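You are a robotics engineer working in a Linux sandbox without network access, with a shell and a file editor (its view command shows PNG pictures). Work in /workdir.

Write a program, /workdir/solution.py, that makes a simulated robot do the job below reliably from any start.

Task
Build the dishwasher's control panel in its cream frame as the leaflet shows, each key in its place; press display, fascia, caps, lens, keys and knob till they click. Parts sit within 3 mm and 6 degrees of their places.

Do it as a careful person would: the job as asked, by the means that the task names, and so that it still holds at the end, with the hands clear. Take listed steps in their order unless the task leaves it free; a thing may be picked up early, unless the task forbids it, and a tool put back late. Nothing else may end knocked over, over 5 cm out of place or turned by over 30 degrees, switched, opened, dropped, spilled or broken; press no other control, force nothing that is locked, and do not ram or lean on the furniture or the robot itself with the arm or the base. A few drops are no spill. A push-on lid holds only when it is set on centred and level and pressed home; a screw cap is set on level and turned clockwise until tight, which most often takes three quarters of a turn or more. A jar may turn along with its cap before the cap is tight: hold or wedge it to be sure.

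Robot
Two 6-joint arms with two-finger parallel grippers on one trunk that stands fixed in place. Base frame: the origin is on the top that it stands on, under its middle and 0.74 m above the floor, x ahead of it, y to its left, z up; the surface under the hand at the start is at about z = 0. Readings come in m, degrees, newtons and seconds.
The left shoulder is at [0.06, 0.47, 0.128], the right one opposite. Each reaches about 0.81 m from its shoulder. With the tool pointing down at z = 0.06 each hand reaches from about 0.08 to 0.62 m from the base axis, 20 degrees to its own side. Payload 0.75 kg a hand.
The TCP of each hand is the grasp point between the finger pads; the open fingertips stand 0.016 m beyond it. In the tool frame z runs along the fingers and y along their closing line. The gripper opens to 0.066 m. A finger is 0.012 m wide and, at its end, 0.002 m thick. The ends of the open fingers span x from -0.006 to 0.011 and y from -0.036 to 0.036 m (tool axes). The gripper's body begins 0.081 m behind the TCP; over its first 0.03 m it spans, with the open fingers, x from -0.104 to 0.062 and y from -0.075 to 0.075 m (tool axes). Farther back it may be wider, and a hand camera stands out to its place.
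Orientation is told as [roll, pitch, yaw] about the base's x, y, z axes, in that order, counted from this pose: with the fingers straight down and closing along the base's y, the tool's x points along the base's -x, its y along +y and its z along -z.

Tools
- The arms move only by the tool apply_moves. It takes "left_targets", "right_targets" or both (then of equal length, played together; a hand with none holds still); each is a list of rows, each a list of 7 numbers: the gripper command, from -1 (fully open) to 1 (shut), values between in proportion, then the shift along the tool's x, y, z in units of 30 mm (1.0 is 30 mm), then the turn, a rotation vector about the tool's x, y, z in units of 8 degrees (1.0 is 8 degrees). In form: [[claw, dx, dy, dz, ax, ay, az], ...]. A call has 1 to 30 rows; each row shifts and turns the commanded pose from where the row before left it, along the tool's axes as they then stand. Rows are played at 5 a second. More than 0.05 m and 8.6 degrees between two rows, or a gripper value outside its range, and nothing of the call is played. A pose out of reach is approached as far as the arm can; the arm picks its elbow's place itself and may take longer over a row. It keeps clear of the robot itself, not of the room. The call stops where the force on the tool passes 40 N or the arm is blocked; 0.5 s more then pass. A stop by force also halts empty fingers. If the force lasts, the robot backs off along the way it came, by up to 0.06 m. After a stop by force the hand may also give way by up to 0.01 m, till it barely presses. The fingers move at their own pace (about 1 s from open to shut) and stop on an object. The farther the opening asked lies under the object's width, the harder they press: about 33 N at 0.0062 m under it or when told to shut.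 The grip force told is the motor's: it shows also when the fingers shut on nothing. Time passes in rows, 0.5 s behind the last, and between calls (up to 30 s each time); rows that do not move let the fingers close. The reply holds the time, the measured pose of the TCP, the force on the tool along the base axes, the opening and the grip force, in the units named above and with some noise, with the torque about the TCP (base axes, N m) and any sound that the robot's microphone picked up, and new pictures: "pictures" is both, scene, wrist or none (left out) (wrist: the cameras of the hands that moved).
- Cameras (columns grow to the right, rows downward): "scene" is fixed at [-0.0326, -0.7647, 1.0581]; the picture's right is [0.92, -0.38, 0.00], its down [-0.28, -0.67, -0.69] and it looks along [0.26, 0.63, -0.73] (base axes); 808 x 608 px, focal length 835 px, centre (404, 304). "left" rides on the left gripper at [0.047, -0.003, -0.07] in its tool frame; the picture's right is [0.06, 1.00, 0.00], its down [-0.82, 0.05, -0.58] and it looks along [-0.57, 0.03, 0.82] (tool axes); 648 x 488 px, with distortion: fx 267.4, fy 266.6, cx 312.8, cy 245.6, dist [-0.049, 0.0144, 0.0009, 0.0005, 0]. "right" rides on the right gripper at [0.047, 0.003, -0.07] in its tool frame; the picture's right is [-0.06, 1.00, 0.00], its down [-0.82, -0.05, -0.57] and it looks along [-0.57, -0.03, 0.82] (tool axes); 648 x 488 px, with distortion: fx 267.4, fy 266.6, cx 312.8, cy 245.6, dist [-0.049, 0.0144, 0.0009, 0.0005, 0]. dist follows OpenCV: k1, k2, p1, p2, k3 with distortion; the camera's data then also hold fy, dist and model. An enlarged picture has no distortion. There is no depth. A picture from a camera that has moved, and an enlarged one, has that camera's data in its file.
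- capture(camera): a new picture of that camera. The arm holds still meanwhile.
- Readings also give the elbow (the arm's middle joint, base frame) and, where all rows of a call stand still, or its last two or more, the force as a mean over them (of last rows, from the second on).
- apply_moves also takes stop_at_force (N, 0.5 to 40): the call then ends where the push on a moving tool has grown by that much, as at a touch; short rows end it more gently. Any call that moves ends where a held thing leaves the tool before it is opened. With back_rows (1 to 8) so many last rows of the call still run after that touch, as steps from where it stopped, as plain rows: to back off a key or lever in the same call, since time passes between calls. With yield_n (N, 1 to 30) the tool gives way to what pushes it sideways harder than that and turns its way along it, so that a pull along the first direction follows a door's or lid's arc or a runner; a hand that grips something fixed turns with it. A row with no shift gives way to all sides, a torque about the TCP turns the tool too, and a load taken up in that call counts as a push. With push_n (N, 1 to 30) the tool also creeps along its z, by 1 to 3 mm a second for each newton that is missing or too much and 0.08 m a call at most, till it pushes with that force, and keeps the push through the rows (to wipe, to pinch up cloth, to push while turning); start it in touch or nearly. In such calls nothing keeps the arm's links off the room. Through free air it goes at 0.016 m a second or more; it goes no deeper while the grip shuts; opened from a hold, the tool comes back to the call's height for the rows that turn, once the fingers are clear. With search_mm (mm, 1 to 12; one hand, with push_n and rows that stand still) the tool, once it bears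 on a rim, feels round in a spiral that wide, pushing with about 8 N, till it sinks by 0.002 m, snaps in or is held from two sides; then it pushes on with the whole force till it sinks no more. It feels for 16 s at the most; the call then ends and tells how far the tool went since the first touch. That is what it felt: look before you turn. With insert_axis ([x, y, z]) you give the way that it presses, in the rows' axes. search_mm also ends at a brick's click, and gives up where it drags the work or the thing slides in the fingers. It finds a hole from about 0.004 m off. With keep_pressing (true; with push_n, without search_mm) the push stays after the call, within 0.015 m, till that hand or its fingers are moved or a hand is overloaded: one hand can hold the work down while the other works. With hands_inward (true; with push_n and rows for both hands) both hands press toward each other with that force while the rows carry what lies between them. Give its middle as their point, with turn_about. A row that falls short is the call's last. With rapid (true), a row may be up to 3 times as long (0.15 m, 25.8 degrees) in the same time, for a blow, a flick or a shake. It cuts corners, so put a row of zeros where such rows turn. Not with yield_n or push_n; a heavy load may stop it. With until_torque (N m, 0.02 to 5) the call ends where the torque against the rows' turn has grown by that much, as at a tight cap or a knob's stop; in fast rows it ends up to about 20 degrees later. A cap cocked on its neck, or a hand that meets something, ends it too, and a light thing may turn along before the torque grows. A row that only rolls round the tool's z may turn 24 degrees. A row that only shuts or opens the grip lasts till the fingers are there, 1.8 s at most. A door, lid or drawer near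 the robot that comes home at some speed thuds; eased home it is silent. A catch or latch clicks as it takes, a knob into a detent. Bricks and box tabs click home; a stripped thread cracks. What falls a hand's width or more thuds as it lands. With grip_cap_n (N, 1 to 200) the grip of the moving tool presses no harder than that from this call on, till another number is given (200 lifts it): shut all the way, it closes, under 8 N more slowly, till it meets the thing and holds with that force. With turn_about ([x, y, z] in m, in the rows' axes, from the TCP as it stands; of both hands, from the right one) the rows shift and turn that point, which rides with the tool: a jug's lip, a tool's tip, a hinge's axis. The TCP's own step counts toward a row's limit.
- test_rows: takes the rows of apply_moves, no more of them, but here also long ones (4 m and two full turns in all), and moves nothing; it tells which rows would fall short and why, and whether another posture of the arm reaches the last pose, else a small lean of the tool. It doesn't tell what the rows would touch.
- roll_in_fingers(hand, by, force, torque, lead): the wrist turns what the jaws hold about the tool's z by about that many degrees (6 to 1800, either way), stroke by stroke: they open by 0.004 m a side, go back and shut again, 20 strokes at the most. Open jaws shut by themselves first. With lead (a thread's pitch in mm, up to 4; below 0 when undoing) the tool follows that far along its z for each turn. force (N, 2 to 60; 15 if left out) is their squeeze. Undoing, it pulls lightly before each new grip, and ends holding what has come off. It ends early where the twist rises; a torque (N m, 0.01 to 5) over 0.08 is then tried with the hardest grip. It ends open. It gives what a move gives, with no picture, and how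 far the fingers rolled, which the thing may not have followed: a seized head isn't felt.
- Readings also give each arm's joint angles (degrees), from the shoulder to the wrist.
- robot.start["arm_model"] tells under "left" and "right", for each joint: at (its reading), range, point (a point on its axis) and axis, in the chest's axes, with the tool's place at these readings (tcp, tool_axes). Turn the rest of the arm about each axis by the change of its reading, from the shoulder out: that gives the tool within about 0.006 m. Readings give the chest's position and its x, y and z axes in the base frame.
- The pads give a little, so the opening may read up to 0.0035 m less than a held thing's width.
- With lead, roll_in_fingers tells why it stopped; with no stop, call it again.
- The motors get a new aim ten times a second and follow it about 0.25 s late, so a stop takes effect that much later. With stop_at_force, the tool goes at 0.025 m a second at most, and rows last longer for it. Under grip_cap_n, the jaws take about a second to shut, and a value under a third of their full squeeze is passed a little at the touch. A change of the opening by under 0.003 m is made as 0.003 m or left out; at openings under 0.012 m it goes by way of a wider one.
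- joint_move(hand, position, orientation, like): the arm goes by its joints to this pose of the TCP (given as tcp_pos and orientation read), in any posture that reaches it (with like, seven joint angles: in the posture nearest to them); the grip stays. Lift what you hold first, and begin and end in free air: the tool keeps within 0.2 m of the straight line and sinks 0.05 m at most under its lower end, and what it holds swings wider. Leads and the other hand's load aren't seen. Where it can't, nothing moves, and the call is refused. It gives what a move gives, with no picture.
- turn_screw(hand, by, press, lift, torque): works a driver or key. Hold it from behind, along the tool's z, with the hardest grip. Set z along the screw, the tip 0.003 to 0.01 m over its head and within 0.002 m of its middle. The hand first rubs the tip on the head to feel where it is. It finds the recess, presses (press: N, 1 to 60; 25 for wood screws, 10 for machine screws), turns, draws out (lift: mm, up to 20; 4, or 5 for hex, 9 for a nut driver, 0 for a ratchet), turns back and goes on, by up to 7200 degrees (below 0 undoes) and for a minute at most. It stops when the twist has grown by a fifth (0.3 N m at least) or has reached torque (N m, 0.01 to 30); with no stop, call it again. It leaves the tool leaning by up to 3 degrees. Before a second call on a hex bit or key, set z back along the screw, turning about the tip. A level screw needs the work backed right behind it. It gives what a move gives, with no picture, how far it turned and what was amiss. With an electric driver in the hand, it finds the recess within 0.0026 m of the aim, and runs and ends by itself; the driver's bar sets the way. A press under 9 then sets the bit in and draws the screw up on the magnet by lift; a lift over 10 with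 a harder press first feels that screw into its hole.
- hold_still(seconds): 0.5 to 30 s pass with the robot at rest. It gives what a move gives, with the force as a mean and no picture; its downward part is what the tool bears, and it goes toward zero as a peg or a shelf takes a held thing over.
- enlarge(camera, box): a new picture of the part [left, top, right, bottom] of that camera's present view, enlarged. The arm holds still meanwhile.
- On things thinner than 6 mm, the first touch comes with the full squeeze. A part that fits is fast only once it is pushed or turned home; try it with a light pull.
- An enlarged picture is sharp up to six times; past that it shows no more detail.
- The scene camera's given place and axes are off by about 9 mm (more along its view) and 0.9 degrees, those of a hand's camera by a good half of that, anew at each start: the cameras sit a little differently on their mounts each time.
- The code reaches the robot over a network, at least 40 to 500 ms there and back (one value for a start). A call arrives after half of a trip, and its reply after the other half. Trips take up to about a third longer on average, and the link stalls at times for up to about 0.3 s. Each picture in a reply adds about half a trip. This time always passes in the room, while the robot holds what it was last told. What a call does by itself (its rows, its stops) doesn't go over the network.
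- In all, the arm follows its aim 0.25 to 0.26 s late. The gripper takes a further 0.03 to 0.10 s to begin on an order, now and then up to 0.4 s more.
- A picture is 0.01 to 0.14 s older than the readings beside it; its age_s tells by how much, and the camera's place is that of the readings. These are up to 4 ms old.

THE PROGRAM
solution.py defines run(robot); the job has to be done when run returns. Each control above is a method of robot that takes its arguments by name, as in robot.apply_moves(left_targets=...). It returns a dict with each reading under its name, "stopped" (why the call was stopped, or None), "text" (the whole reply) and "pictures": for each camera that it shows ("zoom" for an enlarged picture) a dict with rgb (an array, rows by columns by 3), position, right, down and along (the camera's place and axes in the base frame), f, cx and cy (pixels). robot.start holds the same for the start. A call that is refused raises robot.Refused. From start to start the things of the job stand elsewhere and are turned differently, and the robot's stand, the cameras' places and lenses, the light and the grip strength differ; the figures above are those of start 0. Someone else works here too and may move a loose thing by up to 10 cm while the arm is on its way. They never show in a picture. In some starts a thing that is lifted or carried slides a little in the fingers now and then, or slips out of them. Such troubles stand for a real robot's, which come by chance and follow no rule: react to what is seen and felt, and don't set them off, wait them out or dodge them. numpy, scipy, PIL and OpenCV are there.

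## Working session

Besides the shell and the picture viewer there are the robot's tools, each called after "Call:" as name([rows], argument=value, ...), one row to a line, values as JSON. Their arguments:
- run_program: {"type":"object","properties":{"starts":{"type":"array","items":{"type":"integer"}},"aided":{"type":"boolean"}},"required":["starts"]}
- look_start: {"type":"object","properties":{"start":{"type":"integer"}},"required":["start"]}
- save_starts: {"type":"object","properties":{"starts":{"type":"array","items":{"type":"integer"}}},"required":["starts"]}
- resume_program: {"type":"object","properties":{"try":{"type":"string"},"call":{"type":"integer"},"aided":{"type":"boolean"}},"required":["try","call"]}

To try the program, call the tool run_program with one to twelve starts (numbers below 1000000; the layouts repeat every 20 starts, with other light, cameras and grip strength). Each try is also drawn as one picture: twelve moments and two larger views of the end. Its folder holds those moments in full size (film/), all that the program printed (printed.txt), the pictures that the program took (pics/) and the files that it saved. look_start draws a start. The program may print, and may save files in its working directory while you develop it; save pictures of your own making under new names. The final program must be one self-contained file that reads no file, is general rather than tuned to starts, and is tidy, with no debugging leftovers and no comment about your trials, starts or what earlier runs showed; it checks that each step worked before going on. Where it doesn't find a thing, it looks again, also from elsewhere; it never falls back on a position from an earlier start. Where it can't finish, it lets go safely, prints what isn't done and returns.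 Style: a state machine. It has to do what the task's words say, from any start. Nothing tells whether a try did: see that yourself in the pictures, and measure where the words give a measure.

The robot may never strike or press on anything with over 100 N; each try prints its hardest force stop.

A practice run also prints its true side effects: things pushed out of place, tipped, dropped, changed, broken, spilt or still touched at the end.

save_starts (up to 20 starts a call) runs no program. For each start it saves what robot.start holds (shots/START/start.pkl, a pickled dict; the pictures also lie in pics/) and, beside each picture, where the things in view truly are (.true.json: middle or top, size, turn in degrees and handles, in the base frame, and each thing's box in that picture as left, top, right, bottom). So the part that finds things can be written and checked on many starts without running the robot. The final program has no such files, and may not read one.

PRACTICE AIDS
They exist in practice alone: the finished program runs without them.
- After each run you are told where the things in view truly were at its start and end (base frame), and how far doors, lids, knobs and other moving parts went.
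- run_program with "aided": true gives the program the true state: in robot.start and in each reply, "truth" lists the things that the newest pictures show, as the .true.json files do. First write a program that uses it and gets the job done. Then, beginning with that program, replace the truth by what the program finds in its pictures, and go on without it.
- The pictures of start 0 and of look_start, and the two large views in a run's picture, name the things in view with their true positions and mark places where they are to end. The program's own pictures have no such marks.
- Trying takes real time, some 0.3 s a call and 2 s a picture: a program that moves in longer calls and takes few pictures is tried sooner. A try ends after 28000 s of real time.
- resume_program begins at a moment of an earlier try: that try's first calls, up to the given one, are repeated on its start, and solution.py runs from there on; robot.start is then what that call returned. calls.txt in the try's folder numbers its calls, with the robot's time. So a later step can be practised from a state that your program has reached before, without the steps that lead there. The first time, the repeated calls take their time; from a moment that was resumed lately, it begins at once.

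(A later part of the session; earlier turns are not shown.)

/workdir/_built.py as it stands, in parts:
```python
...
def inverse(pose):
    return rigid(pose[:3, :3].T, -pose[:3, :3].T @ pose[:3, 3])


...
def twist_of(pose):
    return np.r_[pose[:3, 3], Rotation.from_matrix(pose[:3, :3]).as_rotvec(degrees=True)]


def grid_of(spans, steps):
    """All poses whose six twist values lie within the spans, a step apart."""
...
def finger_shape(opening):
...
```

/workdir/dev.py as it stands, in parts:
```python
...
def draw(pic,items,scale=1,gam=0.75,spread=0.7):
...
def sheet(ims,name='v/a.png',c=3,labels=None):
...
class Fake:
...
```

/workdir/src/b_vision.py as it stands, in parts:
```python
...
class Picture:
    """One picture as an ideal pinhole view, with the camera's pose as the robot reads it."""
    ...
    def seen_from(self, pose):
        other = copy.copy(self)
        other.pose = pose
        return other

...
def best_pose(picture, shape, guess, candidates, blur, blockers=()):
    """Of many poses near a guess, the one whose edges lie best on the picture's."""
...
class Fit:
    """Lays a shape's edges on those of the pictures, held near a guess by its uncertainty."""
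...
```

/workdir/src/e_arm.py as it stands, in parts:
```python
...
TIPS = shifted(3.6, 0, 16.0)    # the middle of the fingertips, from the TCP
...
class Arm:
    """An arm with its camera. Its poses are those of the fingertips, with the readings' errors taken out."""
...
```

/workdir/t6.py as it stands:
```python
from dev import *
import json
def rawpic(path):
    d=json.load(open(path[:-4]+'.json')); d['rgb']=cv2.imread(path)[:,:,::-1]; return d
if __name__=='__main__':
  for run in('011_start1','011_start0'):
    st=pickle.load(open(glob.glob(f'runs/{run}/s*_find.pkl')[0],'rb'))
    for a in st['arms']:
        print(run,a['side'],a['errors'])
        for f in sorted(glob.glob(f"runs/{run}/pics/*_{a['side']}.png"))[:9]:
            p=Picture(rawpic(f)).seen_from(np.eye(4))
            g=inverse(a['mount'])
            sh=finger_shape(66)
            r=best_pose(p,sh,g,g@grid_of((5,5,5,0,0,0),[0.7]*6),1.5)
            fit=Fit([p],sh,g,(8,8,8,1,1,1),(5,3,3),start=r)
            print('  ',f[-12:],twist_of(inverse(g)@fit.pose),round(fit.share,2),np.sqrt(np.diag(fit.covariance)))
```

```bash
cd /workdir && sed -n '1,400p' runs/012_start0/log.txt | cut -c1-190 | awk 'NR<=150'
```

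```text
[0 0s] SURVEY circuit board left
[4 11s] ['stopped', 'text', 'taken', 'truth', 'pictures']
[6 14s] ['stopped', 'text', 'taken', 'truth', 'pictures']
[35 72s] FIND circuit board left
[35 72s] APPROACH circuit board left
[37 81s]    TRUE -220.0 130.0 foot 0.0 top 40.0 yaw -0.0 tilt 0
[37 81s]    fit part p37 n=669 share=0.99 moved [-0.42  0.04  2.    0.54 -0.18 -0.08] sd [0.08 0.03 0.16]
[37 81s] GRASP circuit board left
[40 87s] BRING circuit board left
[42 90s]    TRUE -1.0 56.0 foot 23.0 top 65.0 yaw -0.0 tilt 0
[42 90s]    fit part p42 n=609 share=1.00 moved [-0.36  0.05  0.48  0.37  0.11 -0.08] sd [0.07 0.03 0.11]
[42 90s]    fit built p42 n=336 share=0.96 moved [ 0.64 -0.14  0.04  0.43 -0.09 -0.  ] sd [0.07 0.19 0.24]
[42 90s]    EST [-0.72 56.57 24.32  0.53  0.52 -0.1 ] held [-0.29  0.05  0.22  0.93 -0.24 -0.08]
[43 93s] ALIGN circuit board left
[44 93s]    TRUE 1.0 0.0 foot 22.0 top 63.0 yaw -0.0 tilt 0
[44 93s]    fit part p44 n=606 share=0.89 moved [-0.35 -0.12  0.88 -0.47  0.18  0.08] sd [0.08 0.03 0.13]
[44 93s]    fit built p44 n=195 share=0.99 moved [ 0.03  0.06 -0.1   0.05  0.1  -0.02] sd [0.35 0.07 0.17]
[44 93s]    EST [-1.28  0.22 23.93 -0.55  0.37 -0.14] held [-0.65 -0.08  1.09  0.46 -0.06  0.01]
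[45 95s]    play 5  [-1.59  0.55 12.41 -0.07  0.05  0.37] F [-0.6  0.2 -1.3] open 45
[46 95s]    TRUE 0.0 1.0 foot 11.0 top 52.0 yaw -0.0 tilt 0
[46 95s]    fit part p46 n=609 share=1.00 moved [ 0.36  0.1  -0.89  0.27 -0.19 -0.12] sd [0.07 0.03 0.11]
[46 95s]    fit built p46 n=391 share=0.98 moved [-0.96  0.11  0.04  0.02  0.07 -0.04] sd [0.22 0.06 0.1 ]
[46 95s]    EST [-0.3   0.55 11.48  0.17 -0.21  0.3 ] held [-0.29  0.03  0.21  0.73 -0.25 -0.11]
[47 97s]    play 4  [ 1.42  1.06 10.59  0.18 -0.21 -0.01] F [ 2.1 -2.   0.1] open 45
[48 98s]    play 4  [-1.82 -0.72  7.49 -0.    0.3  -0.  ] F [ 0.4 -1.1 -1.3] open 45
[49 100s]    play 4  [ 0.16 -0.09  9.49 -0.01 -0.   -0.  ] F [ 0.7 -0.4 -1.6] open 45
[49 100s] INSERT circuit board left
[50 102s]    play 7  [ 0.55  0.55  0.74  0.09 -0.1   0.01] F [-0.8  2.1  1.7] open 45
[51 103s]    play 2  [ 0.65  0.43  0.74 -0.01 -0.1   0.01] F [-0.3  1.   0.4] open 52
[52 105s]    play 5  [ 1.53  0.54 15.73 -0.75  0.05  0.1 ] F [-0.8  1.  -1. ] open 52
[52 105s] CHECK circuit board left
[54 106s]    TRUE 0.0 1.0 foot 0.0 top 40.0 yaw -0.0 tilt 0
[54 106s]    fit built p54 n=471 share=0.99 moved [ 0.44  0.1  -0.35 -0.09 -0.12  0.06] sd [0.15 0.07 0.15]
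[54 106s]    fit part p54 n=669 share=0.99 moved [ 0.65  0.48  0.35  0.21  0.19 -0.05] sd [0.09 0.03 0.19]
[54 106s] FIND light guide left
[54 106s] APPROACH light guide left
[56 116s]    TRUE -271.0 32.0 foot -9.5 top 2.5 yaw -0.0 tilt 0
[56 116s]    fit part p56 n=200 share=1.00 moved [ 0.48  0.24  2.08 -0.01  0.02 -0.1 ] sd [0.08 0.06 0.32]
[56 116s] GRASP light guide left
[59 122s] BRING light guide left
[60 125s] ALIGN light guide left
[61 125s]    TRUE -2.0 2.0 foot 16.5 top 29.5 yaw -0.0 tilt 1
[62 125s]    TRUE -2.0 2.0 foot 16.5 top 29.5 yaw -0.0 tilt 1
[62 125s]    fit part p62 n=136 share=0.97 moved [-0.8  -0.04  2.95  0.08  2.7   0.33] sd [0.92 0.18 0.46]
[62 125s]    fit built p62 n=675 share=0.95 moved [0.39 0.23 0.63 0.91 0.21 0.  ] sd [0.08 0.08 0.11]
[62 125s]    EST [-3.32  1.53 20.07 -0.71  3.36  0.24] held [-0.94 -0.04  3.18  0.03  2.66  0.32]
[63 127s]    play 5  [-0.69  1.36  9.86  0.11 -0.14  0.27] F [ 0.9 -1.9  0.1] open 8
[64 127s]    TRUE 0.0 2.0 foot 4.5 top 20.5 yaw -0.0 tilt 3
[65 127s]    TRUE 0.0 2.0 foot 4.5 top 20.5 yaw -0.0 tilt 3
[65 127s]    fit part p65 n=145 share=1.00 moved [ 0.64  0.03 -1.74 -0.33 -2.01 -0.11] sd [0.07 0.19 0.34]
[65 127s]    fit built p65 n=683 share=0.94 moved [-0.14  0.07  0.35  0.29  0.03 -0.02] sd [0.07 0.06 0.1 ]
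[65 127s]    EST [ 0.09  1.39  7.67 -0.5  -2.17  0.18] held [-0.37 -0.    1.42 -0.29  0.65  0.22]
[66 130s]    play 4  [ 0.8  -0.83  7.18  0.13  0.05 -0.42] F [ 0.7 -1.9  0. ] open 8
[67 131s]    play 4  [ 0.11 -0.94  7.57 -0.19 -0.02  0.39] F [ 1.2 -1.  -1.2] open 8
[68 133s]    play 4  [-0.3   0.59  7.84  0.13  0.06 -0.12] F [ 0.6 -1.  -0.5] open 8
[69 134s]    play 4  [ 1.13 -0.27  7.77 -0.1  -0.42  0.3 ] F [ 0.4  0.1 -0.9] open 8
[70 136s]    play 4  [-1.61  1.03  7.   -0.05  0.46 -0.43] F [ 0.   1.8 -1.1] open 8
[71 137s]    play 4  [ 0.45  0.1   6.86 -0.09 -0.13  0.19] F [ 0.3 -0.7 -1.6] open 8
[71 137s] INSERT light guide left
[72 139s]    play 6  [-0.18  0.23  2.29  0.21 -0.04  0.09] F [-2.5  3.3  9.8] open 8
[73 142s]    play 2  [-0.28  0.76  2.48  0.31 -0.05  0.19] F [-0.6 -0.1  2.1] open 14
[74 144s]    play 5  [-0.42  0.85 15.44  0.79 -0.61 -0.07] F [-0.5  1.  -1.4] open 15
[74 144s] CHECK light guide left
[76 145s]    TRUE 0.0 0.0 foot 0.5 top 11.5 yaw -0.0 tilt 0
[76 145s]    fit built p76 n=1450 share=0.88 moved [ 0.43 -0.9  -0.63 -1.63 -0.13  0.  ] sd [0.09 0.06 0.11]
[76 145s]    fit part p76 n=194 share=1.00 moved [-0.12  0.06  0.73 -0.02  0.01  0.06] sd [0.15 0.14 0.67]
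[76 145s] FIND display left
[76 145s] APPROACH display left
[78 151s]    TRUE -254.0 43.0 foot -9.5 top 1.5 yaw -0.0 tilt 0
[78 151s]    fit part p78 n=173 share=0.99 moved [-0.55 -0.2   1.44  0.02 -0.24 -0.2 ] sd [0.08 0.07 0.18]
[78 151s] GRASP display left
[82 157s] BRING display left
[83 161s] ALIGN display left
[84 161s]    TRUE -2.0 0.0 foot 18.5 top 30.5 yaw -0.0 tilt 1
[85 161s]    TRUE -2.0 0.0 foot 18.5 top 30.5 yaw -0.0 tilt 1
[85 161s]    fit part p85 n=132 share=0.98 moved [-0.5   0.08  0.1   0.41 -0.03  0.19] sd [0.06 0.12 0.13]
[85 161s]    fit built p85 n=594 share=0.86 moved [-0.24  0.28 -0.01  0.03 -0.04 -0.  ] sd [0.07 0.05 0.18]
[85 161s]    EST [-2.26  0.6  19.48  0.65  0.6  -0.01] held [-0.03  0.08  0.83  0.43 -0.37  0.19]
[86 163s]    play 5  [ 0.19 -0.22  8.34 -0.04  0.33 -0.06] F [-1.5  1.8 -1.6] open 21
[87 163s]    TRUE 0.0 0.0 foot 7.5 top 19.5 yaw -0.0 tilt 1
[88 163s]    TRUE 0.0 0.0 foot 7.5 top 19.5 yaw -0.0 tilt 1
[88 163s]    fit part p88 n=132 share=1.00 moved [ 0.01 -0.    0.01 -0.07 -0.06  0.01] sd [0.06 0.11 0.12]
[88 163s]    fit built p88 n=591 share=0.83 moved [-0.18 -0.18  0.39 -0.01  0.04  0.08] sd [0.07 0.05 0.15]
[88 163s]    EST [ 0.38 -0.07  7.96 -0.1   0.24 -0.13] held [-0.01  0.08  0.84  0.36 -0.43  0.2 ]
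[88 163s] INSERT display left
[89 166s]    play 6  [ 2.51 -0.08  2.24  0.16 -0.87  0.09] F [ 0.1 -1.   7.1] open 21
[90 168s]    play 2  [ 2.28 -0.09  2.34  0.16 -0.77  0.08] F [ 0.7 -0.7  0.6] open 28
[91 170s]    play 5  [ 3.72  0.12 14.72 -0.22 -0.55  0.05] F [ 1.3 -3.5  0.2] open 28
[91 170s] PRESS display left
[92 171s]    play 4  [-0.28  0.44 10.91  0.1   0.04  0.04] F [ 0.4 -1.3 -2.1] open 0
[93 173s]    play 6  [-0.64 -0.91  3.05 -0.   -0.16 -0.04] F [-1.6  2.3 -0.4] open 0
[94 176s]    play 8 {'push_n': 10} [ 3.98  1.94  1.25  0.75 -1.48  0.06] F [-1.7  1.  11. ] open 0
[95 178s]    SAYS heard: snap
[95 178s]    play 8 {'push_n': 20} [ 4.6   2.18  0.3   1.04 -1.99 -0.03] F [-1.9  3.4 21.6] open 0
[96 180s]    play 8 {'push_n': 30} [ 4.73  2.42  0.22  1.13 -2.29  0.08] F [-4.8  8.  30.8] open 0
[97 182s]    play 5  [-3.88 -2.4   3.77 -0.84  1.48 -0.12] F [-2.4  4.5 -0.8] open 0
[97 182s] CHECK display left
[99 184s]    TRUE 0.0 0.0 foot 0.5 top 11.5 yaw -0.0 tilt 0
[99 184s]    fit built p99 n=963 share=0.96 moved [-1.62  0.59 -0.48  0.23 -0.08 -0.11] sd [0.08 0.05 0.15]
[99 184s]    fit part p99 n=152 share=1.00 moved [-0.33 -0.09  0.38 -0.06  0.24 -0.04] sd [0.22 0.17 0.48]
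[99 184s] FIND fascia left
[99 184s] APPROACH fascia left
[102 196s]    TRUE 221.0 130.0 foot -15.3 top 4.7 yaw -0.0 tilt 0
[102 196s]    fit part p102 n=725 share=0.97 moved [-0.42 -0.2  -0.18  0.04  0.03 -0.05] sd [0.07 0.05 0.1 ]
[102 196s] GRASP fascia right
[108 207s] BRING fascia right
[110 210s]    TRUE 0.0 56.0 foot 8.7 top 32.7 yaw -0.0 tilt 1
[110 210s]    fit part p110 n=692 share=0.95 moved [-0.28 -0.02  0.05 -0.07 -0.08  0.02] sd [0.06 0.04 0.07]
[110 210s]    fit built p110 n=299 share=0.97 moved [ 0.35 -0.28  0.04  0.12 -0.19  0.24] sd [0.17 0.24 0.26]
[110 210s]    EST [ 0.24 56.5  10.28  0.45 -0.52  0.14] held [-0.1  -0.02 -1.39  0.07 -0.17  0.01]
[111 213s] ALIGN fascia right
[112 213s]    TRUE 1.0 -2.0 foot 32.7 top 56.7 yaw -0.0 tilt 1
[112 213s]    fit part p112 n=692 share=0.94 moved [-0.04  0.02 -0.07  0.05  0.02  0.01] sd [0.06 0.03 0.06]
[112 213s]    fit built p112 n=222 share=0.95 moved [-0.01 -0.14  0.3   0.05 -0.04  0.03] sd [0.25 0.08 0.28]
[112 213s]    EST [ 1.25 -1.24 33.75 -0.38 -0.62  0.04] held [-0.14 -0.   -1.46  0.12 -0.16  0.03]
[113 215s]    play 6  [-1.36  0.78 17.61  0.3   0.54 -0.31] F [2.4 4.  0. ] open 57
[114 215s]    TRUE -1.0 0.0 foot 17.7 top 39.7 yaw -0.0 tilt 1
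[114 215s]    fit part p114 n=692 share=0.92 moved [-0.01  0.01 -0.   -0.03  0.01 -0.  ] sd [0.06 0.03 0.06]
[114 215s]    fit built p114 n=186 share=0.95 moved [-0.02  0.07  0.1   0.06 -0.02 -0.03] sd [0.28 0.08 0.26]
[114 215s]    EST [-1.33  0.75 17.51  0.22  0.57 -0.29] held [-0.15  0.01 -1.46  0.09 -0.15  0.03]
[115 217s]    play 4  [ 0.45  0.53 11.03  0.14 -0.04 -0.03] F [-0.1  0.5 -0.6] open 57
[115 217s] INSERT fascia right
[116 219s]    play 7  [-0.29  0.05  1.97 -0.28  0.46 -0.11] F [-1.2 -3.4  5.1] open 57
[117 221s]    play 2  [-0.41  1.04  1.88  0.09  0.47 -0.06] F [-0.8 -1.   1.3] open 64
[118 222s]    play 5  [-0.48  1.16 16.45 -0.16  0.39  0.17] F [-0.8 -0.2 -1.6] open 64
[118 222s] PRESS fascia right
[119 224s]    play 4  [-24.09  -0.13  16.18   0.4    0.42   0.01] F [1.4 3.5 1.3] open 0
[120 225s]    play 4  [-21.65   1.18  11.94  -0.34  -0.12   0.  ] F [-0.9 -1.7  0. ] open 0
[121 227s]    play 4  [-23.93   1.37  10.49   0.33   0.12  -0.45] F [2.1 5.9 1.3] open 0
[122 228s]    play 4  [-22.77  -1.25  11.08  -0.23  -0.11  -0.03] F [2.6 8.3 0.6] open 0
[123 230s]    play 4  [-22.43   0.64  11.86  -0.06  -0.01   0.1 ] F [2.9 7.3 0.8] open 0
[124 232s]    play 6  [-23.59   0.5    4.24   0.01   0.3    0.02] F [-0.1 -0.3  2.3] open 0
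[125 234s]    play 8 {'push_n': 10} [-30.11   2.86   3.99   0.44   1.33  -0.16] F [ -4.7 -12.7   9.4] open 0
[126 236s]    play 8 {'push_n': 20} [-37.51   5.37   3.84   0.77   2.34  -0.32] F [ -6.8 -16.9  17.5] open 0
[127 239s]    SAYS heard: snap
[127 239s]    play 8 {'push_n': 30} [-47.74   8.6    2.69   1.25   3.77  -0.36] F [ -8.  -23.4  25.2] open 0
[128 240s]    play 5  [-27.44  -0.8    2.61   0.16  -0.49   0.21] F [ 4.7  9.8 14. ] open 0
[128 240s] CHECK fascia right
[130 242s]    TRUE 0.0 0.0 foot 1.7 top 21.7 yaw -0.0 tilt 0
[130 242s]    fit built p130 n=0 share=0.00 moved [0. 0. 0. 0. 0. 0.] sd [2.  2.  1.5]
[130 242s]    fit part p130 n=719 share=0.93 moved [ 1.59  0.26  0.69 -0.26  0.27 -0.15] sd [0.07 0.04 0.07]
[130 242s] FIND left end cap right
[130 242s] APPROACH left end cap right
[133 253s]    TRUE -246.0 130.0 foot -14.0 top 3.0 yaw -0.0 tilt 0
[133 253s]    fit part p133 n=150 share=0.97 moved [ 0.47  0.46 -1.97  0.04  0.01 -0.24] sd [0.1  0.07 0.14]
[133 253s] GRASP left end cap left
[136 259s] BRING left end cap left
[137 263s] ALIGN left end cap left
[138 263s]    TRUE -6.0 -2.0 foot 26.0 top 44.0 yaw -0.0 tilt 1
[139 263s]    TRUE -6.0 -2.0 foot 26.0 top 44.0 yaw -0.0 tilt 1
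```

View /workdir/runs/012_start0/film.png

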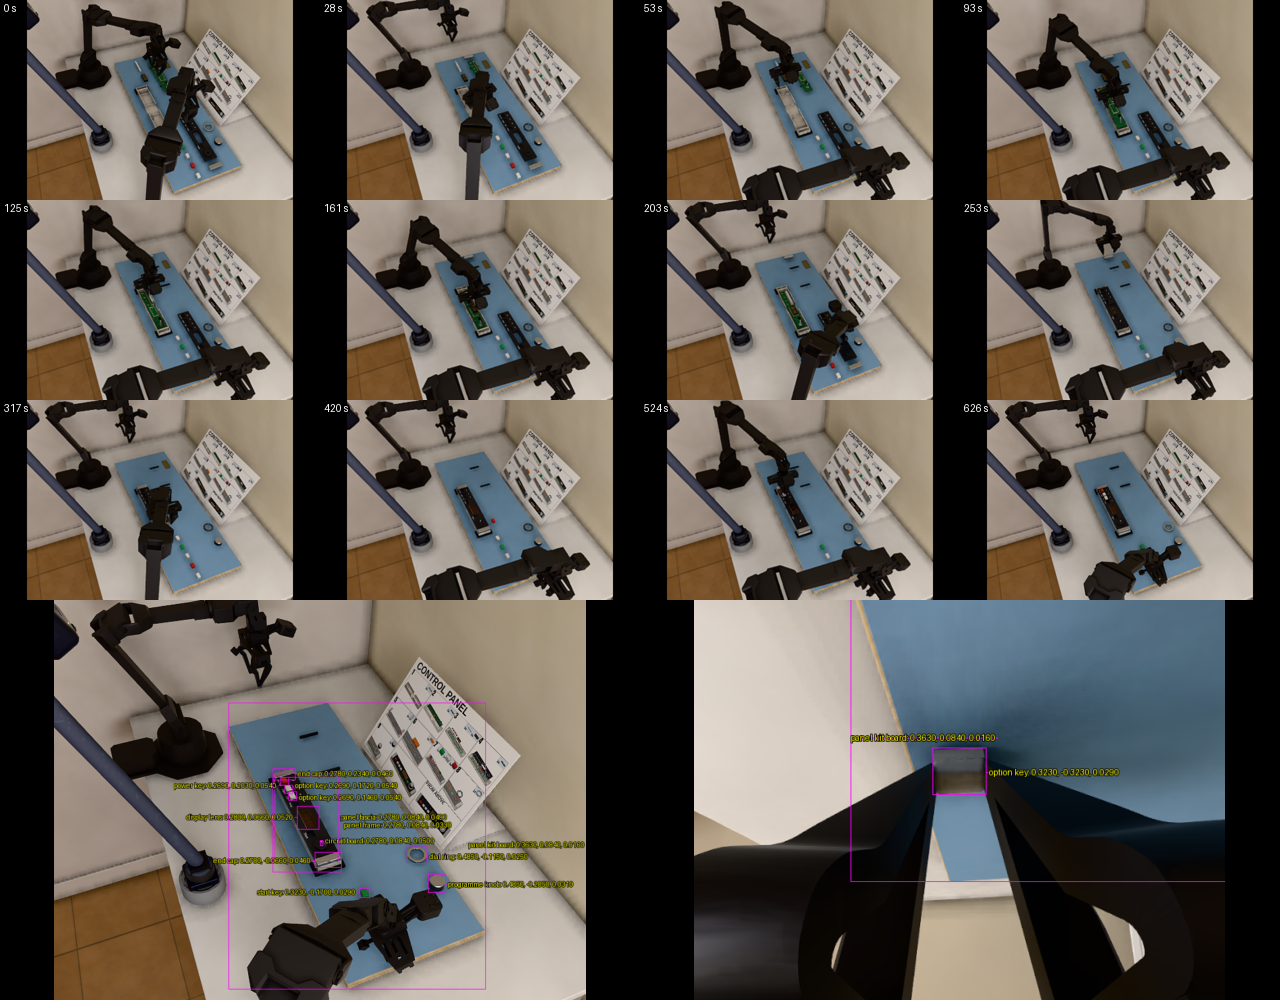

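```bash
cd /workdir && sed -n '151,520p' runs/012_start0/log.txt | grep -v "play 4 " | sed -e 's/ sd \[.*//' -e 's/  */ /g' | uniq -f2 | cut -c1-150
```

```text
[139 263s] fit part p139 n=120 share=0.83 moved [-2.61 0.03 5.82 0.96 -1.39 0.57]
[139 263s] fit built p139 n=866 share=0.94 moved [ 1.16 0.45 1.54 -0.09 0.16 -0.19]
[139 263s] EST [-7.06 -1.69 26.79 1.55 -0.6 0.5 ] held [-2.8 0.03 6.39 0.98 -1.34 0.57]
[140 266s] play 5 [-1.11 0.21 12.47 0.11 0.18 -0.23] F [-0.3 -0.3 -1.6] open 57
[141 266s] TRUE 1.0 1.0 foot 12.0 top 29.0 yaw -1.0 tilt 1
[142 266s] fit part p142 n=118 share=0.97 moved [ 2.4 -0.23 -4.06 -0.09 1.16 -0.18]
[142 266s] fit built p142 n=890 share=0.94 moved [-0.38 -0.27 0.07 -0.06 0.02 0.03]
[142 266s] EST [ 1.65 0.3 8.28 0.08 1.32 -0.43] held [-0.3 -0.1 2.38 0.88 -0.18 0.4 ]
[149 277s] INSERT left end cap left
[150 279s] play 7 [ 0.6 -0.26 0.87 0.23 -0.16 0.6 ] F [-2.5 1.1 11.3] open 57
[151 280s] play 2 [ 0.6 0.85 0.38 0.34 -0.46 0.01] F [-0.7 -0.2 1.7] open 64
[152 282s] play 5 [ 0.04 0.92 11.41 -0.55 -0.29 -0.23] F [ 1.3 -1.2 -0.3] open 64
[152 282s] PRESS left end cap left
[153 284s] play 6 [ 0.34 1.24 1.41 0.14 0.17 -0.14] F [-0.3 -0.3 5.3] open 0
[154 286s] play 8 {'push_n': 10} [ 0.77 1.76 1.34 0.52 -0.24 -0.15] F [-1.4 1.6 12.4] open 0
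[155 289s] SAYS heard: snap
[155 289s] play 8 {'push_n': 20} [ 0.51 1. 0.26 0.62 -0.35 -0.04] F [-6.5 6. 19.9] open 0
[156 290s] SAYS stopped in row 4 (left hand): the force on the tool passed its limit at 46 N ; 
[156 290s] play 8 {'push_n': 30} [ 1.09 2.06 0.68 0.9 -0.66 0.16] F [ 0.1 -1.6 0.7] open 0
[157 292s] play 5 [-0.39 -1.9 24.22 -0.28 0.17 0.03] F [ 0.7 0.5 -0.2] open 0
[157 292s] CHECK left end cap left
[159 293s] TRUE 0.0 0.0 foot 1.0 top 18.0 yaw -0.0 tilt 0
[159 293s] fit built p159 n=904 share=0.89 moved [ 0.77 0.4 0.03 -0.11 0. 0.01]
[159 293s] fit part p159 n=38 share=0.84 moved [ 0.74 0.48 -3.05 -0.14 0.35 -0.02]
[159 293s] FIND right end cap left
[159 293s] APPROACH right end cap left
[162 304s] TRUE 244.0 130.0 foot -14.0 top 3.0 yaw -0.0 tilt 0
[162 304s] fit part p162 n=150 share=0.80 moved [-2.01 0.53 -3.03 -0.01 -0.02 -0.12]
[162 304s] GRASP right end cap right
[167 313s] BRING right end cap right
[168 317s] ALIGN right end cap right
[169 317s] TRUE 3.0 2.0 foot 33.0 top 51.0 yaw 1.0 tilt 1
[170 317s] fit part p170 n=118 share=1.00 moved [ 0.55 -0.05 1.77 0.03 -0.88 0.21]
[170 317s] fit built p170 n=907 share=0.89 moved [-0.06 -0.09 -0.53 -0.08 0.01 0.03]
[170 317s] EST [ 2.25 1.27 30.13 0.55 -1.44 0.46] held [ 0.03 -0.05 2.13 -0.05 -0.86 0.21]
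[171 319s] play 5 [-0.22 -0.02 12.53 0.06 -0.24 0.11] F [-0.5 -1. -1. ] open 57
[172 319s] TRUE 0.0 -0.0 foot 15.0 top 33.0 yaw -0.0 tilt 1
[173 319s] fit part p173 n=118 share=0.99 moved [ 0.06 -0.05 -0.01 0.03 -0.24 0. ]
[173 319s] fit built p173 n=914 share=0.92 moved [ 0.12 -0.07 -0.05 -0.07 -0.03 0.02]
[173 319s] EST [-0.27 -0.07 12.5 0.16 -0.45 0.09] held [ 0.09 -0.1 2.12 -0.02 -1.09 0.21]
[173 319s] INSERT right end cap right
[174 322s] play 7 [-0.54 -0.12 0.13 -0. 0.26 -0.01] F [-0.8 -1.9 4.4] open 57
[175 324s] play 2 [-1.29 0.13 -0.72 0.18 0.57 -0.01] F [1.5 2.9 0.9] open 64
[176 325s] play 5 [-1.65 0.63 10.1 0.23 1.84 -0.32] F [ 1.6 2.8 -0.2] open 64
[176 325s] PRESS right end cap right
[177 327s] play 6 [ 0.24 0.93 1.4 0.22 -0.06 -0.14] F [2.5 2.5 0.7] open 0
[178 330s] play 8 {'push_n': 10} [-1.41 1.43 0.99 0.49 0.66 -0.33] F [-0.3 0.8 10.3] open 0
[179 332s] SAYS heard: snap
[179 332s] play 8 {'push_n': 20} [-1.59 1.46 -0.07 0.77 1.07 -0.31] F [-4.3 -9.8 21.1] open 0
[180 334s] play 8 {'push_n': 30} [-1.68 1.49 -0.21 0.85 1.38 -0.31] F [ -6. -13.7 31.1] open 0
[181 336s] play 5 [ 0.16 -0.63 6.91 -0.54 -0.81 0.11] F [-2.2 -4.1 0.2] open 0
[181 336s] CHECK right end cap right
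[183 337s] TRUE 0.0 -0.0 foot 1.0 top 18.0 yaw -0.0 tilt 0
[183 337s] fit built p183 n=924 share=0.90 moved [-1.15 0.18 0.13 -0.03 0.06 -0.01]
[183 337s] fit part p183 n=42 share=1.00 moved [-0.92 -0.05 -0.58 0.02 -0.42 -0.05]
[183 337s] FIND lens right
[183 337s] APPROACH lens right
[186 349s] TRUE -318.0 201.0 foot -24.0 top -15.0 yaw -0.0 tilt 0
[186 349s] fit part p186 n=217 share=1.00 moved [-0.45 -0.28 2.56 0.07 -0.39 -0.14]
[186 349s] GRASP lens left
[191 357s] BRING lens left
[192 362s] ALIGN lens left
[193 362s] TRUE -2.0 2.0 foot 14.0 top 25.0 yaw -0.0 tilt 1
[194 362s] fit part p194 n=177 share=1.00 moved [0.05 0.03 0.43 0.11 0.07 0.22]
[194 362s] fit built p194 n=402 share=0.81 moved [ 0.05 -0.08 -0.07 0.28 0.13 -0.12]
[194 362s] EST [-2.48 1.19 13.93 0.31 0.92 0.32] held [-0.61 0.03 0.89 -0.01 -0.15 0.22]
[196 364s] TRUE -1.0 0.0 foot 11.0 top 21.0 yaw -0.0 tilt 0
[197 364s] TRUE 0.0 0.0 foot 11.0 top 21.0 yaw -0.0 tilt 0
[197 364s] fit part p197 n=177 share=1.00 moved [-0.01 0. 0. -0.01 -0.01 0. ]
[197 364s] fit built p197 n=391 share=0.79 moved [ 0.06 -0.02 0. 0.08 0.01 0.01]
[197 364s] EST [-0.53 -0.19 10.27 0.01 0.12 -0.16] held [-0.62 0.03 0.89 -0.02 -0.16 0.22]
[202 372s] INSERT lens left
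[203 374s] play 7 [ 0.51 -0.2 3.62 0.19 -0.39 0.05] F [-2.8 3.6 5.7] open 29
[204 376s] play 2 [ 0.29 2.81 3.82 0.49 -0.6 0.14] F [ 1.3 -1.8 6.3] open 36
[205 377s] play 5 [ 0.49 1.9 15.64 0.31 -0.14 -0.2 ] F [ 2.1 -1.3 -0.6] open 36
[205 377s] PRESS lens left
[207 381s] play 6 [ 0.51 -0.28 1.61 0.01 -0.12 0.23] F [-1.6 1.1 -0.6] open 0
[208 383s] play 8 {'push_n': 10} [ 3.04 1.13 1.56 0.48 -1.14 0.24] F [-1.9 2.6 10.7] open 0
[209 385s] SAYS heard: snap
[209 385s] play 8 {'push_n': 20} [ 3.06 1.2 0.29 0.67 -1.44 0.24] F [-4.3 6.6 20.9] open 0
[210 388s] play 8 {'push_n': 30} [ 3.18 1.47 0.31 0.85 -1.75 0.45] F [-6.7 11.6 30. ] open 0
[211 389s] play 5 [-2.54 -1.77 2.93 -0.82 1.21 -0.46] F [-2.4 5.3 -0.4] open 0
[211 389s] CHECK lens left
[213 391s] TRUE 0.0 0.0 foot 1.0 top 10.0 yaw -0.0 tilt 0
[213 391s] fit built p213 n=505 share=0.85 moved [ 1.4 0.16 -0.11 0.19 0. -0.09]
[213 391s] fit part p213 n=188 share=0.98 moved [-0.06 -0.01 -0.28 -0.18 1.02 0.39]
[213 391s] FIND On/Off key left
[213 391s] APPROACH On/Off key left
[216 402s] TRUE 473.0 54.0 foot -24.0 top -10.0 yaw -0.0 tilt 0
[216 402s] fit part p216 n=64 share=0.88 moved [ 0.51 0.29 0.72 0.01 -0.13 -1.18]
[216 402s] GRASP On/Off key right
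[219 407s] HAND_OVER On/Off key right
[223 416s] APPROACH On/Off key right
[226 425s] TRUE 222.0 77.0 foot -24.0 top -10.0 yaw -0.0 tilt 0
[226 425s] fit part p226 n=54 share=0.98 moved [ 0.88 -0.43 -0.78 0.04 0. -1.3 ]
[226 425s] GRASP On/Off key left
[231 432s] BRING On/Off key left
[232 436s] ALIGN On/Off key left
[233 436s] TRUE 0.0 0.0 foot 22.0 top 36.0 yaw -0.0 tilt 1
[234 436s] fit part p234 n=22 share=0.95 moved [-0.91 0.05 0.92 0.38 -0.15 -0.03]
[234 436s] fit built p234 n=614 share=0.83 moved [-1.66 0.16 0.65 -0.44 -0.15 0.32]
[234 436s] EST [ 1.21 -0.37 20.14 0.86 -0.48 -0.47] held [-1.85 0.05 0.85 0.23 0.19 -0.03]
[236 438s] TRUE -3.0 0.0 foot 12.0 top 27.0 yaw -0.0 tilt 1
[237 438s] fit part p237 n=22 share=0.95 moved [-0.54 -0.01 0.55 -0.08 -0.04 -0.11]
[237 438s] fit built p237 n=648 share=0.84 moved [-0.18 -0.28 -0.22 -0.18 0.02 -0.04]
[237 438s] EST [-1.97 -0.76 11.12 -0.18 0.34 -0.22] held [-2.38 0.03 1.4 0.15 0.16 -0.14]
[241 445s] INSERT On/Off key left
[242 447s] play 7 [ 0.28 -0.37 1.53 0.01 -0.16 0.14] F [-0.5 1.4 10.3] open 13
[243 449s] play 2 [ 1.59 -1.3 1.94 0.19 -0.46 0.17] F [-1.5 0.5 6.7] open 20
[244 450s] play 5 [ 4.05 -2.17 15.28 0.01 -0.75 -0.02] F [ 0.1 -0.8 -1.6] open 20
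[244 450s] PRESS On/Off key left
[247 455s] play 6 [ 0.52 0.67 2.14 0.06 -0.14 0.19] F [-0.4 1.7 5.9] open 0
[248 458s] SAYS heard: snap
[248 458s] play 8 {'push_n': 10} [ 1.82 2.47 1.12 0.63 -0.56 0.39] F [-2.6 4.7 12.7] open 0
[249 460s] play 8 {'push_n': 20} [ 1.9 2.64 1.04 0.73 -0.76 0.41] F [-4.3 8.1 18.5] open 0
[250 461s] SAYS stopped in row 4 (left hand): the force on the tool passed its limit at 45 N ; 
[250 461s] play 8 {'push_n': 30} [ 2.45 3.19 1.48 1.01 -1.07 0.46] F [ 0.4 -0.4 1.3] open 0
[251 463s] play 5 [-0.42 -0.94 23.14 -0.26 0.24 -0.09] F [-0.8 -0.3 -0.5] open 0
[251 463s] CHECK On/Off key left
[253 464s] TRUE 0.0 0.0 foot 1.0 top 15.0 yaw -0.0 tilt 0
[253 464s] fit built p253 n=808 share=0.93 moved [ 1.41 0.52 -0.57 0.18 0.05 0.05]
[253 464s] fit part p253 n=40 share=0.97 moved [-0.11 -0.04 0.6 0.04 -0.03 -0.11]
[253 464s] FIND Half key left
[253 464s] APPROACH Half key left
[256 475s] TRUE 292.0 54.0 foot -24.0 top -10.0 yaw -0.0 tilt 0
[256 475s] fit part p256 n=56 share=1.00 moved [ 0.1 0.25 1.33 0.27 -0.01 -1.16]
[256 475s] GRASP Half key right
[262 484s] HAND_OVER Half key right
[266 492s] APPROACH Half key right
[269 501s] TRUE 189.0 77.0 foot -24.0 top -10.0 yaw -0.0 tilt 0
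[269 501s] fit part p269 n=54 share=1.00 moved [-0.93 -0.05 1.27 0.01 0. -0.15]
[269 501s] GRASP Half key left
[274 509s] BRING Half key left
[275 513s] ALIGN Half key left
[276 513s] TRUE 1.0 0.0 foot 22.0 top 36.0 yaw 1.0 tilt 1
[277 513s] fit part p277 n=22 share=0.82 moved [-0.65 -0.04 0.16 0.05 -0.06 0.06]
[277 513s] fit built p277 n=485 share=0.93 moved [-0.59 -0.47 0.52 -0.04 0. -0.04]
[277 513s] EST [ 0.14 -0.98 21.71 0.1 -0.34 0.03] held [-1.3 -0.04 -0.01 0.13 0.06 0.06]
[279 515s] TRUE 0.0 0.0 foot 13.0 top 27.0 yaw -0.0 tilt 0
[280 515s] fit part p280 n=22 share=0.95 moved [ 0.48 0.08 -0.57 -0.06 0.2 0.02]
[280 515s] fit built p280 n=522 share=0.94 moved [-0.08 0.06 -0.15 0.09 -0. 0.02]
[280 515s] EST [-0.44 -0.14 11.44 -0.23 0.29 0.01] held [-0.82 0.05 -0.58 0.07 0.26 0.08]
[280 515s] INSERT Half key left
[281 518s] SAYS heard: snap
[281 518s] play 7 [-0.25 0.11 0.14 -0.11 0. -0.06] F [-3.6 5.9 6.6] open 13
[282 520s] play 2 [ 0.59 -0.36 0.06 -0.02 -0.1 -0.04] F [ 0.6 -1. 1.1] open 20
[283 522s] play 5 [ 0.81 -0.25 14.57 -0.02 -0.3 -0.24] F [-0.8 0.2 -1.1] open 20
[283 522s] PRESS Half key left
[284 524s] play 6 [ 0.9 0.41 1.23 -0.19 0.12 -0.05] F [-0.9 0.4 3.2] open 0
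[285 526s] play 8 {'push_n': 10} [ 1.7 1.92 1.5 0.38 -0.5 0.25] F [-1.5 3.9 7.4] open 0
[286 528s] play 8 {'push_n': 20} [ 2.24 2.53 1.43 0.56 -0.81 0.38] F [-4.3 8.4 19.7] open 0
[287 530s] SAYS stopped in row 4 (left hand): the force on the tool passed its limit at 47 N ; 
[287 530s] play 8 {'push_n': 30} [ 2.9 2.92 1.26 0.76 -0.91 0.42] F [ 0.5 -0.4 1.1] open 0
[288 531s] play 5 [-1.68 -1.06 24.45 -0.23 0.29 0.11] F [-1.9 1.9 -0.7] open 0
[288 531s] CHECK Half key left
[290 533s] TRUE 0.0 0.0 foot 1.0 top 15.0 yaw -0.0 tilt 0
[290 533s] fit built p290 n=755 share=0.95 moved [ 0.4 0.33 -0.23 0.08 0.07 0.05]
[290 533s] fit part p290 n=38 share=1.00 moved [ 0.03 -0.05 0.18 0.01 0.02 0.06]
[290 533s] FIND Dry key left
[290 533s] APPROACH Dry key left
[293 543s] TRUE -26.0 0.0 foot 1.0 top 15.0 yaw -0.0 tilt 0
[293 543s] fit part p293 n=53 share=1.00 moved [ 0.34 0.08 1.06 -0.01 -0.01 -0.12]
[293 543s] GRASP Dry key right
[298 551s] HAND_OVER Dry key right
[302 560s] APPROACH Dry key right
[305 569s] TRUE -26.0 0.0 foot 1.0 top 15.0 yaw -0.0 tilt 0
[305 569s] fit part p305 n=54 share=1.00 moved [-0.34 0.09 1.1 -0.01 0. 0.7 ]
[305 569s] GRASP Dry key left
[311 578s] BRING Dry key left
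[312 582s] ALIGN Dry key left
[313 582s] TRUE -26.0 0.0 foot 1.0 top 15.0 yaw -0.0 tilt 0
[314 582s] fit part p314 n=22 share=1.00 moved [ 0.13 0.03 -0.97 -0.09 0.07 -0.12]
[314 582s] fit built p314 n=449 share=0.93 moved [-0.01 -0.3 0.56 -0.09 -0.12 -0.06]
[314 582s] EST [ 1.02 0.64 19.38 0.36 -0.33 0.14] held [-0.71 0.03 0.44 -0.2 0.4 -0.12]
[316 584s] TRUE 0.0 -1.0 foot 13.0 top 27.0 yaw -0.0 tilt 0
[317 584s] fit part p317 n=22 share=1.00 moved [-0.05 -0.01 0.07 0.06 -0.05 -0.05]
[317 584s] fit built p317 n=442 share=0.94 moved [-0.46 0.01 -0.23 -0.01 0.08 -0.06]
[317 584s] EST [-0.13 -1.51 11.86 -0.23 0.18 -0.16] held [-0.77 0.02 0.52 -0.14 0.36 -0.17]
[323 594s] INSERT Dry key left
[324 596s] play 7 [ 0.65 -0.33 0.86 -0.23 -0.01 0.36] F [0.5 2.1 9.2] open 13
[325 597s] play 2 [ 2.16 -0.96 0.89 -0.04 -0.32 0.39] F [-0.9 -0.5 3.2] open 20
[326 599s] play 5 [ 3.23 -1.4 14.5 -0.23 -0.59 0.69] F [ 1. -1.4 0. ] open 20
[326 599s] PRESS Dry key left
[328 602s] play 6 [ 0.49 1.03 2.15 0.22 -0.28 -0.23] F [ 0.8 -0.8 2.2] open 0
[329 605s] SAYS heard: snap
[329 605s] play 8 {'push_n': 10} [ 2.82 3.55 1.07 0.79 -1.2 0.08] F [-3.5 5.1 13.9] open 0
[330 607s] play 8 {'push_n': 20} [ 2.87 3.7 0.98 0.88 -1.3 0.2 ] F [-4.5 8.3 19.7] open 0
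[331 609s] SAYS stopped in row 4 (left hand): the force on the tool passed its limit at 45 N ; 
[331 609s] play 8 {'push_n': 30} [ 3.98 4.13 1.32 1.16 -1.52 0.35] F [-0.2 0.2 1.6] open 0
[332 610s] play 5 [-1.87 -0.43 22.55 -0.29 0.4 0.15] F [-0.6 0.9 -0.2] open 0
[332 610s] CHECK Dry key left
[334 612s] TRUE 0.0 0.0 foot 1.0 top 15.0 yaw -0.0 tilt 0
[334 612s] fit built p334 n=695 share=0.89 moved [ 0.81 -0.07 -0.18 0.02 -0.09 0.02]
[334 612s] fit part p334 n=38 share=1.00 moved [ 0.13 -0.02 -0.02 0.02 0.04 -0.06]
[334 612s] FIND Delay key left
[334 612s] APPROACH Delay key left
[337 621s] TRUE -26.0 0.0 foot 1.0 top 15.0 yaw -0.0 tilt 0
[337 621s] fit part p337 n=54 share=0.59 moved [ 0.3 -0.15 -0.1 0.04 -0.01 0.38]
[337 621s] GRASP Delay key right
[340 626s] TROUBLE the fingers did not get hold of it
[340 626s] friction [array([0.07, 0.63, 0.28, 0.04, 0. , 0.04]), array([0.1 , 0.74, 0.35, 0.15, 0.12, 0.09])]
```

```bash
cd /workdir && tail -22 runs/012_start1/log.txt | sed -e 's/ sd \[.*//' -e 's/  */ /g' | cut -c1-150; cat runs/012_start2/log.txt | cut -c1-200
```

```text
[54 108s] fit part p54 n=198 share=0.98 moved [-2.59 -0.54 2.31 0.01 0. 0.49]
[54 108s] GRASP light guide left
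[58 114s] BRING light guide left
[59 118s] ALIGN light guide left
[60 118s] TRUE 1.0 1.0 foot 14.5 top 28.5 yaw -0.0 tilt 1
[61 118s] TRUE 1.0 1.0 foot 14.5 top 28.5 yaw -0.0 tilt 1
[61 118s] fit part p61 n=141 share=0.99 moved [-0.56 0.06 0.36 -0.05 0.07 0.07]
[61 118s] fit built p61 n=739 share=0.93 moved [-0.66 -0.22 0.24 0.18 0.11 0.06]
[61 118s] EST [-1.34 1.38 17.63 -0.06 0.94 0.38] held [-0.43 0.06 0.68 0.08 0.05 0.07]
[62 120s] play 4 [ 0.15 0.28 8.85 0.04 -0.06 -0.24] F [-1.4 1.1 -1.5] open 8
[63 120s] TRUE 2.0 0.0 foot 6.5 top 18.5 yaw -0.0 tilt 0
[64 120s] TRUE 2.0 0.0 foot 6.5 top 18.5 yaw -0.0 tilt 0
[64 120s] fit part p64 n=141 share=1.00 moved [ 0.68 -0.03 -0.38 -0.32 -0.11 0.06]
[64 120s] fit built p64 n=730 share=0.89 moved [ 0.08 -0.12 0.02 0. -0.06 0.03]
[64 120s] EST [ 0.77 0.41 8.52 -0.29 -0.11 -0.21] held [ 0.25 0.03 0.3 -0.24 -0.06 0.13]
[65 122s] play 4 [ 0.63 0.46 7.51 0.3 -0.15 -0.22] F [ 2.2 -4.9 -0.7] open 8
[66 123s] play 4 [-0.92 -0.71 7.7 -0.08 0.38 0.07] F [0. 2. 0.6] open 8
[67 125s] play 4 [ 0.24 -0.16 7.33 -0.1 -0.12 -0.01] F [-1.6 2.7 -1. ] open 8
[67 125s] INSERT light guide left
[68 127s] play 6 [ 1.83 1.51 3.57 0.38 -0.64 0.01] F [0. 1. 7.] open 8
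[68 127s] TROUBLE it did not go in
[68 127s] friction [array([0.13, 0.7 , 0.41, 0.2 , 0.15, 0.13]), array([0.15, 0.7 , 0.42, 0.2 , 0.2 , 0.15])]
[0 0s] SURVEY circuit board left
[4 11s] ['stopped', 'text', 'taken', 'truth', 'pictures']
[6 14s] ['stopped', 'text', 'taken', 'truth', 'pictures']
[18 40s] TROUBLE the right camera cannot make out the frame and the fingers
[18 40s] friction [array([0.15, 0.7 , 0.42, 0.2 , 0.2 , 0.15]), array([0.15, 0.7 , 0.42, 0.2 , 0.2 , 0.15])]
```

```bash
cd /workdir && cat > t8.py <<'E'
from t6 import *
run=sys.argv[1]; side=sys.argv[2]; n=int(run.split('start')[1])
a=Arm(Fake(n),side); ims=[];lab=[]
for f in sorted(glob.glob(f"runs/{run}/pics/*_{side}.png"))[1:10]:
    d=rawpic(f); p=Picture(d).seen_from(np.eye(4))
    shape,told=finger_shape(66),inverse(a.told_mount)@TIPS
    rough=best_pose(p,shape,told,told@grid_of((12,12,12,0,0,0),[1.2]*6),1.5)
    fit=Fit([p],shape,told,(8,8,8,1,1,1),(5,3,3),start=rough)
    print(f[-14:],twist_of(inverse(told)@fit.pose),round(fit.share,2),d['position'])
    ims.append(cv2.resize(draw(p,[(shape,fit.pose)]),None,fx=.65,fy=.65,interpolation=cv2.INTER_AREA));lab.append(f[-14:])
sheet(ims,labels=lab)
E
python3 t8.py 012_start2 right; cat runs/012_start2/calls.txt | head -20 | tr '\n' ';'
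```

```text
/005_right.png [ 2.44  2.15 -8.02 -0.78 -0.2  -0.35] 0.98 [0.2693, -0.0903, 0.2469]
/008_right.png [ 2.44  2.16 -8.07 -0.65 -0.14 -0.22] 0.97 [0.2635, -0.184, 0.1735]
/010_right.png [ 2.46  2.13 -8.09 -0.78 -0.18 -0.36] 1.0 [0.2773, -0.1647, 0.1991]
/013_right.png [ 2.46  2.15 -8.06 -0.72 -0.14 -0.33] 1.0 [0.2767, -0.1037, 0.1681]
/016_right.png [ 2.45  2.08 -8.03 -0.87 -0.18 -0.44] 0.98 [0.2789, -0.0642, 0.216]
/018_right.png [ 2.53  2.15 -8.03 -0.61  0.07 -0.27] 0.98 [0.2526, -0.0689, 0.16]
/021_right.png [ 2.45  2.13 -8.06 -0.78 -0.15 -0.37] 1.0 [0.249, -0.1481, 0.2264]
/023_right.png [ 2.46  2.14 -8.08 -0.76 -0.17 -0.35] 1.0 [0.276, -0.1535, 0.1716]
1 3.7 s apply_moves;2 7.5 s apply_moves;3 11.0 s apply_moves;4 11.2 s capture;5 13.9 s apply_moves;6 14.2 s capture;7 18.9 s apply_moves;8 19.1 s capture;9 21.5 s apply_moves;10 21.7 s capture;11 28.5 s apply_moves;12 28.7 s capture;13 32.9 s apply_moves;14 33.2 s capture;15 35.8 s apply_moves;16 36.0 s capture;17 40.2 s apply_moves;18 40.4 s capture;
```

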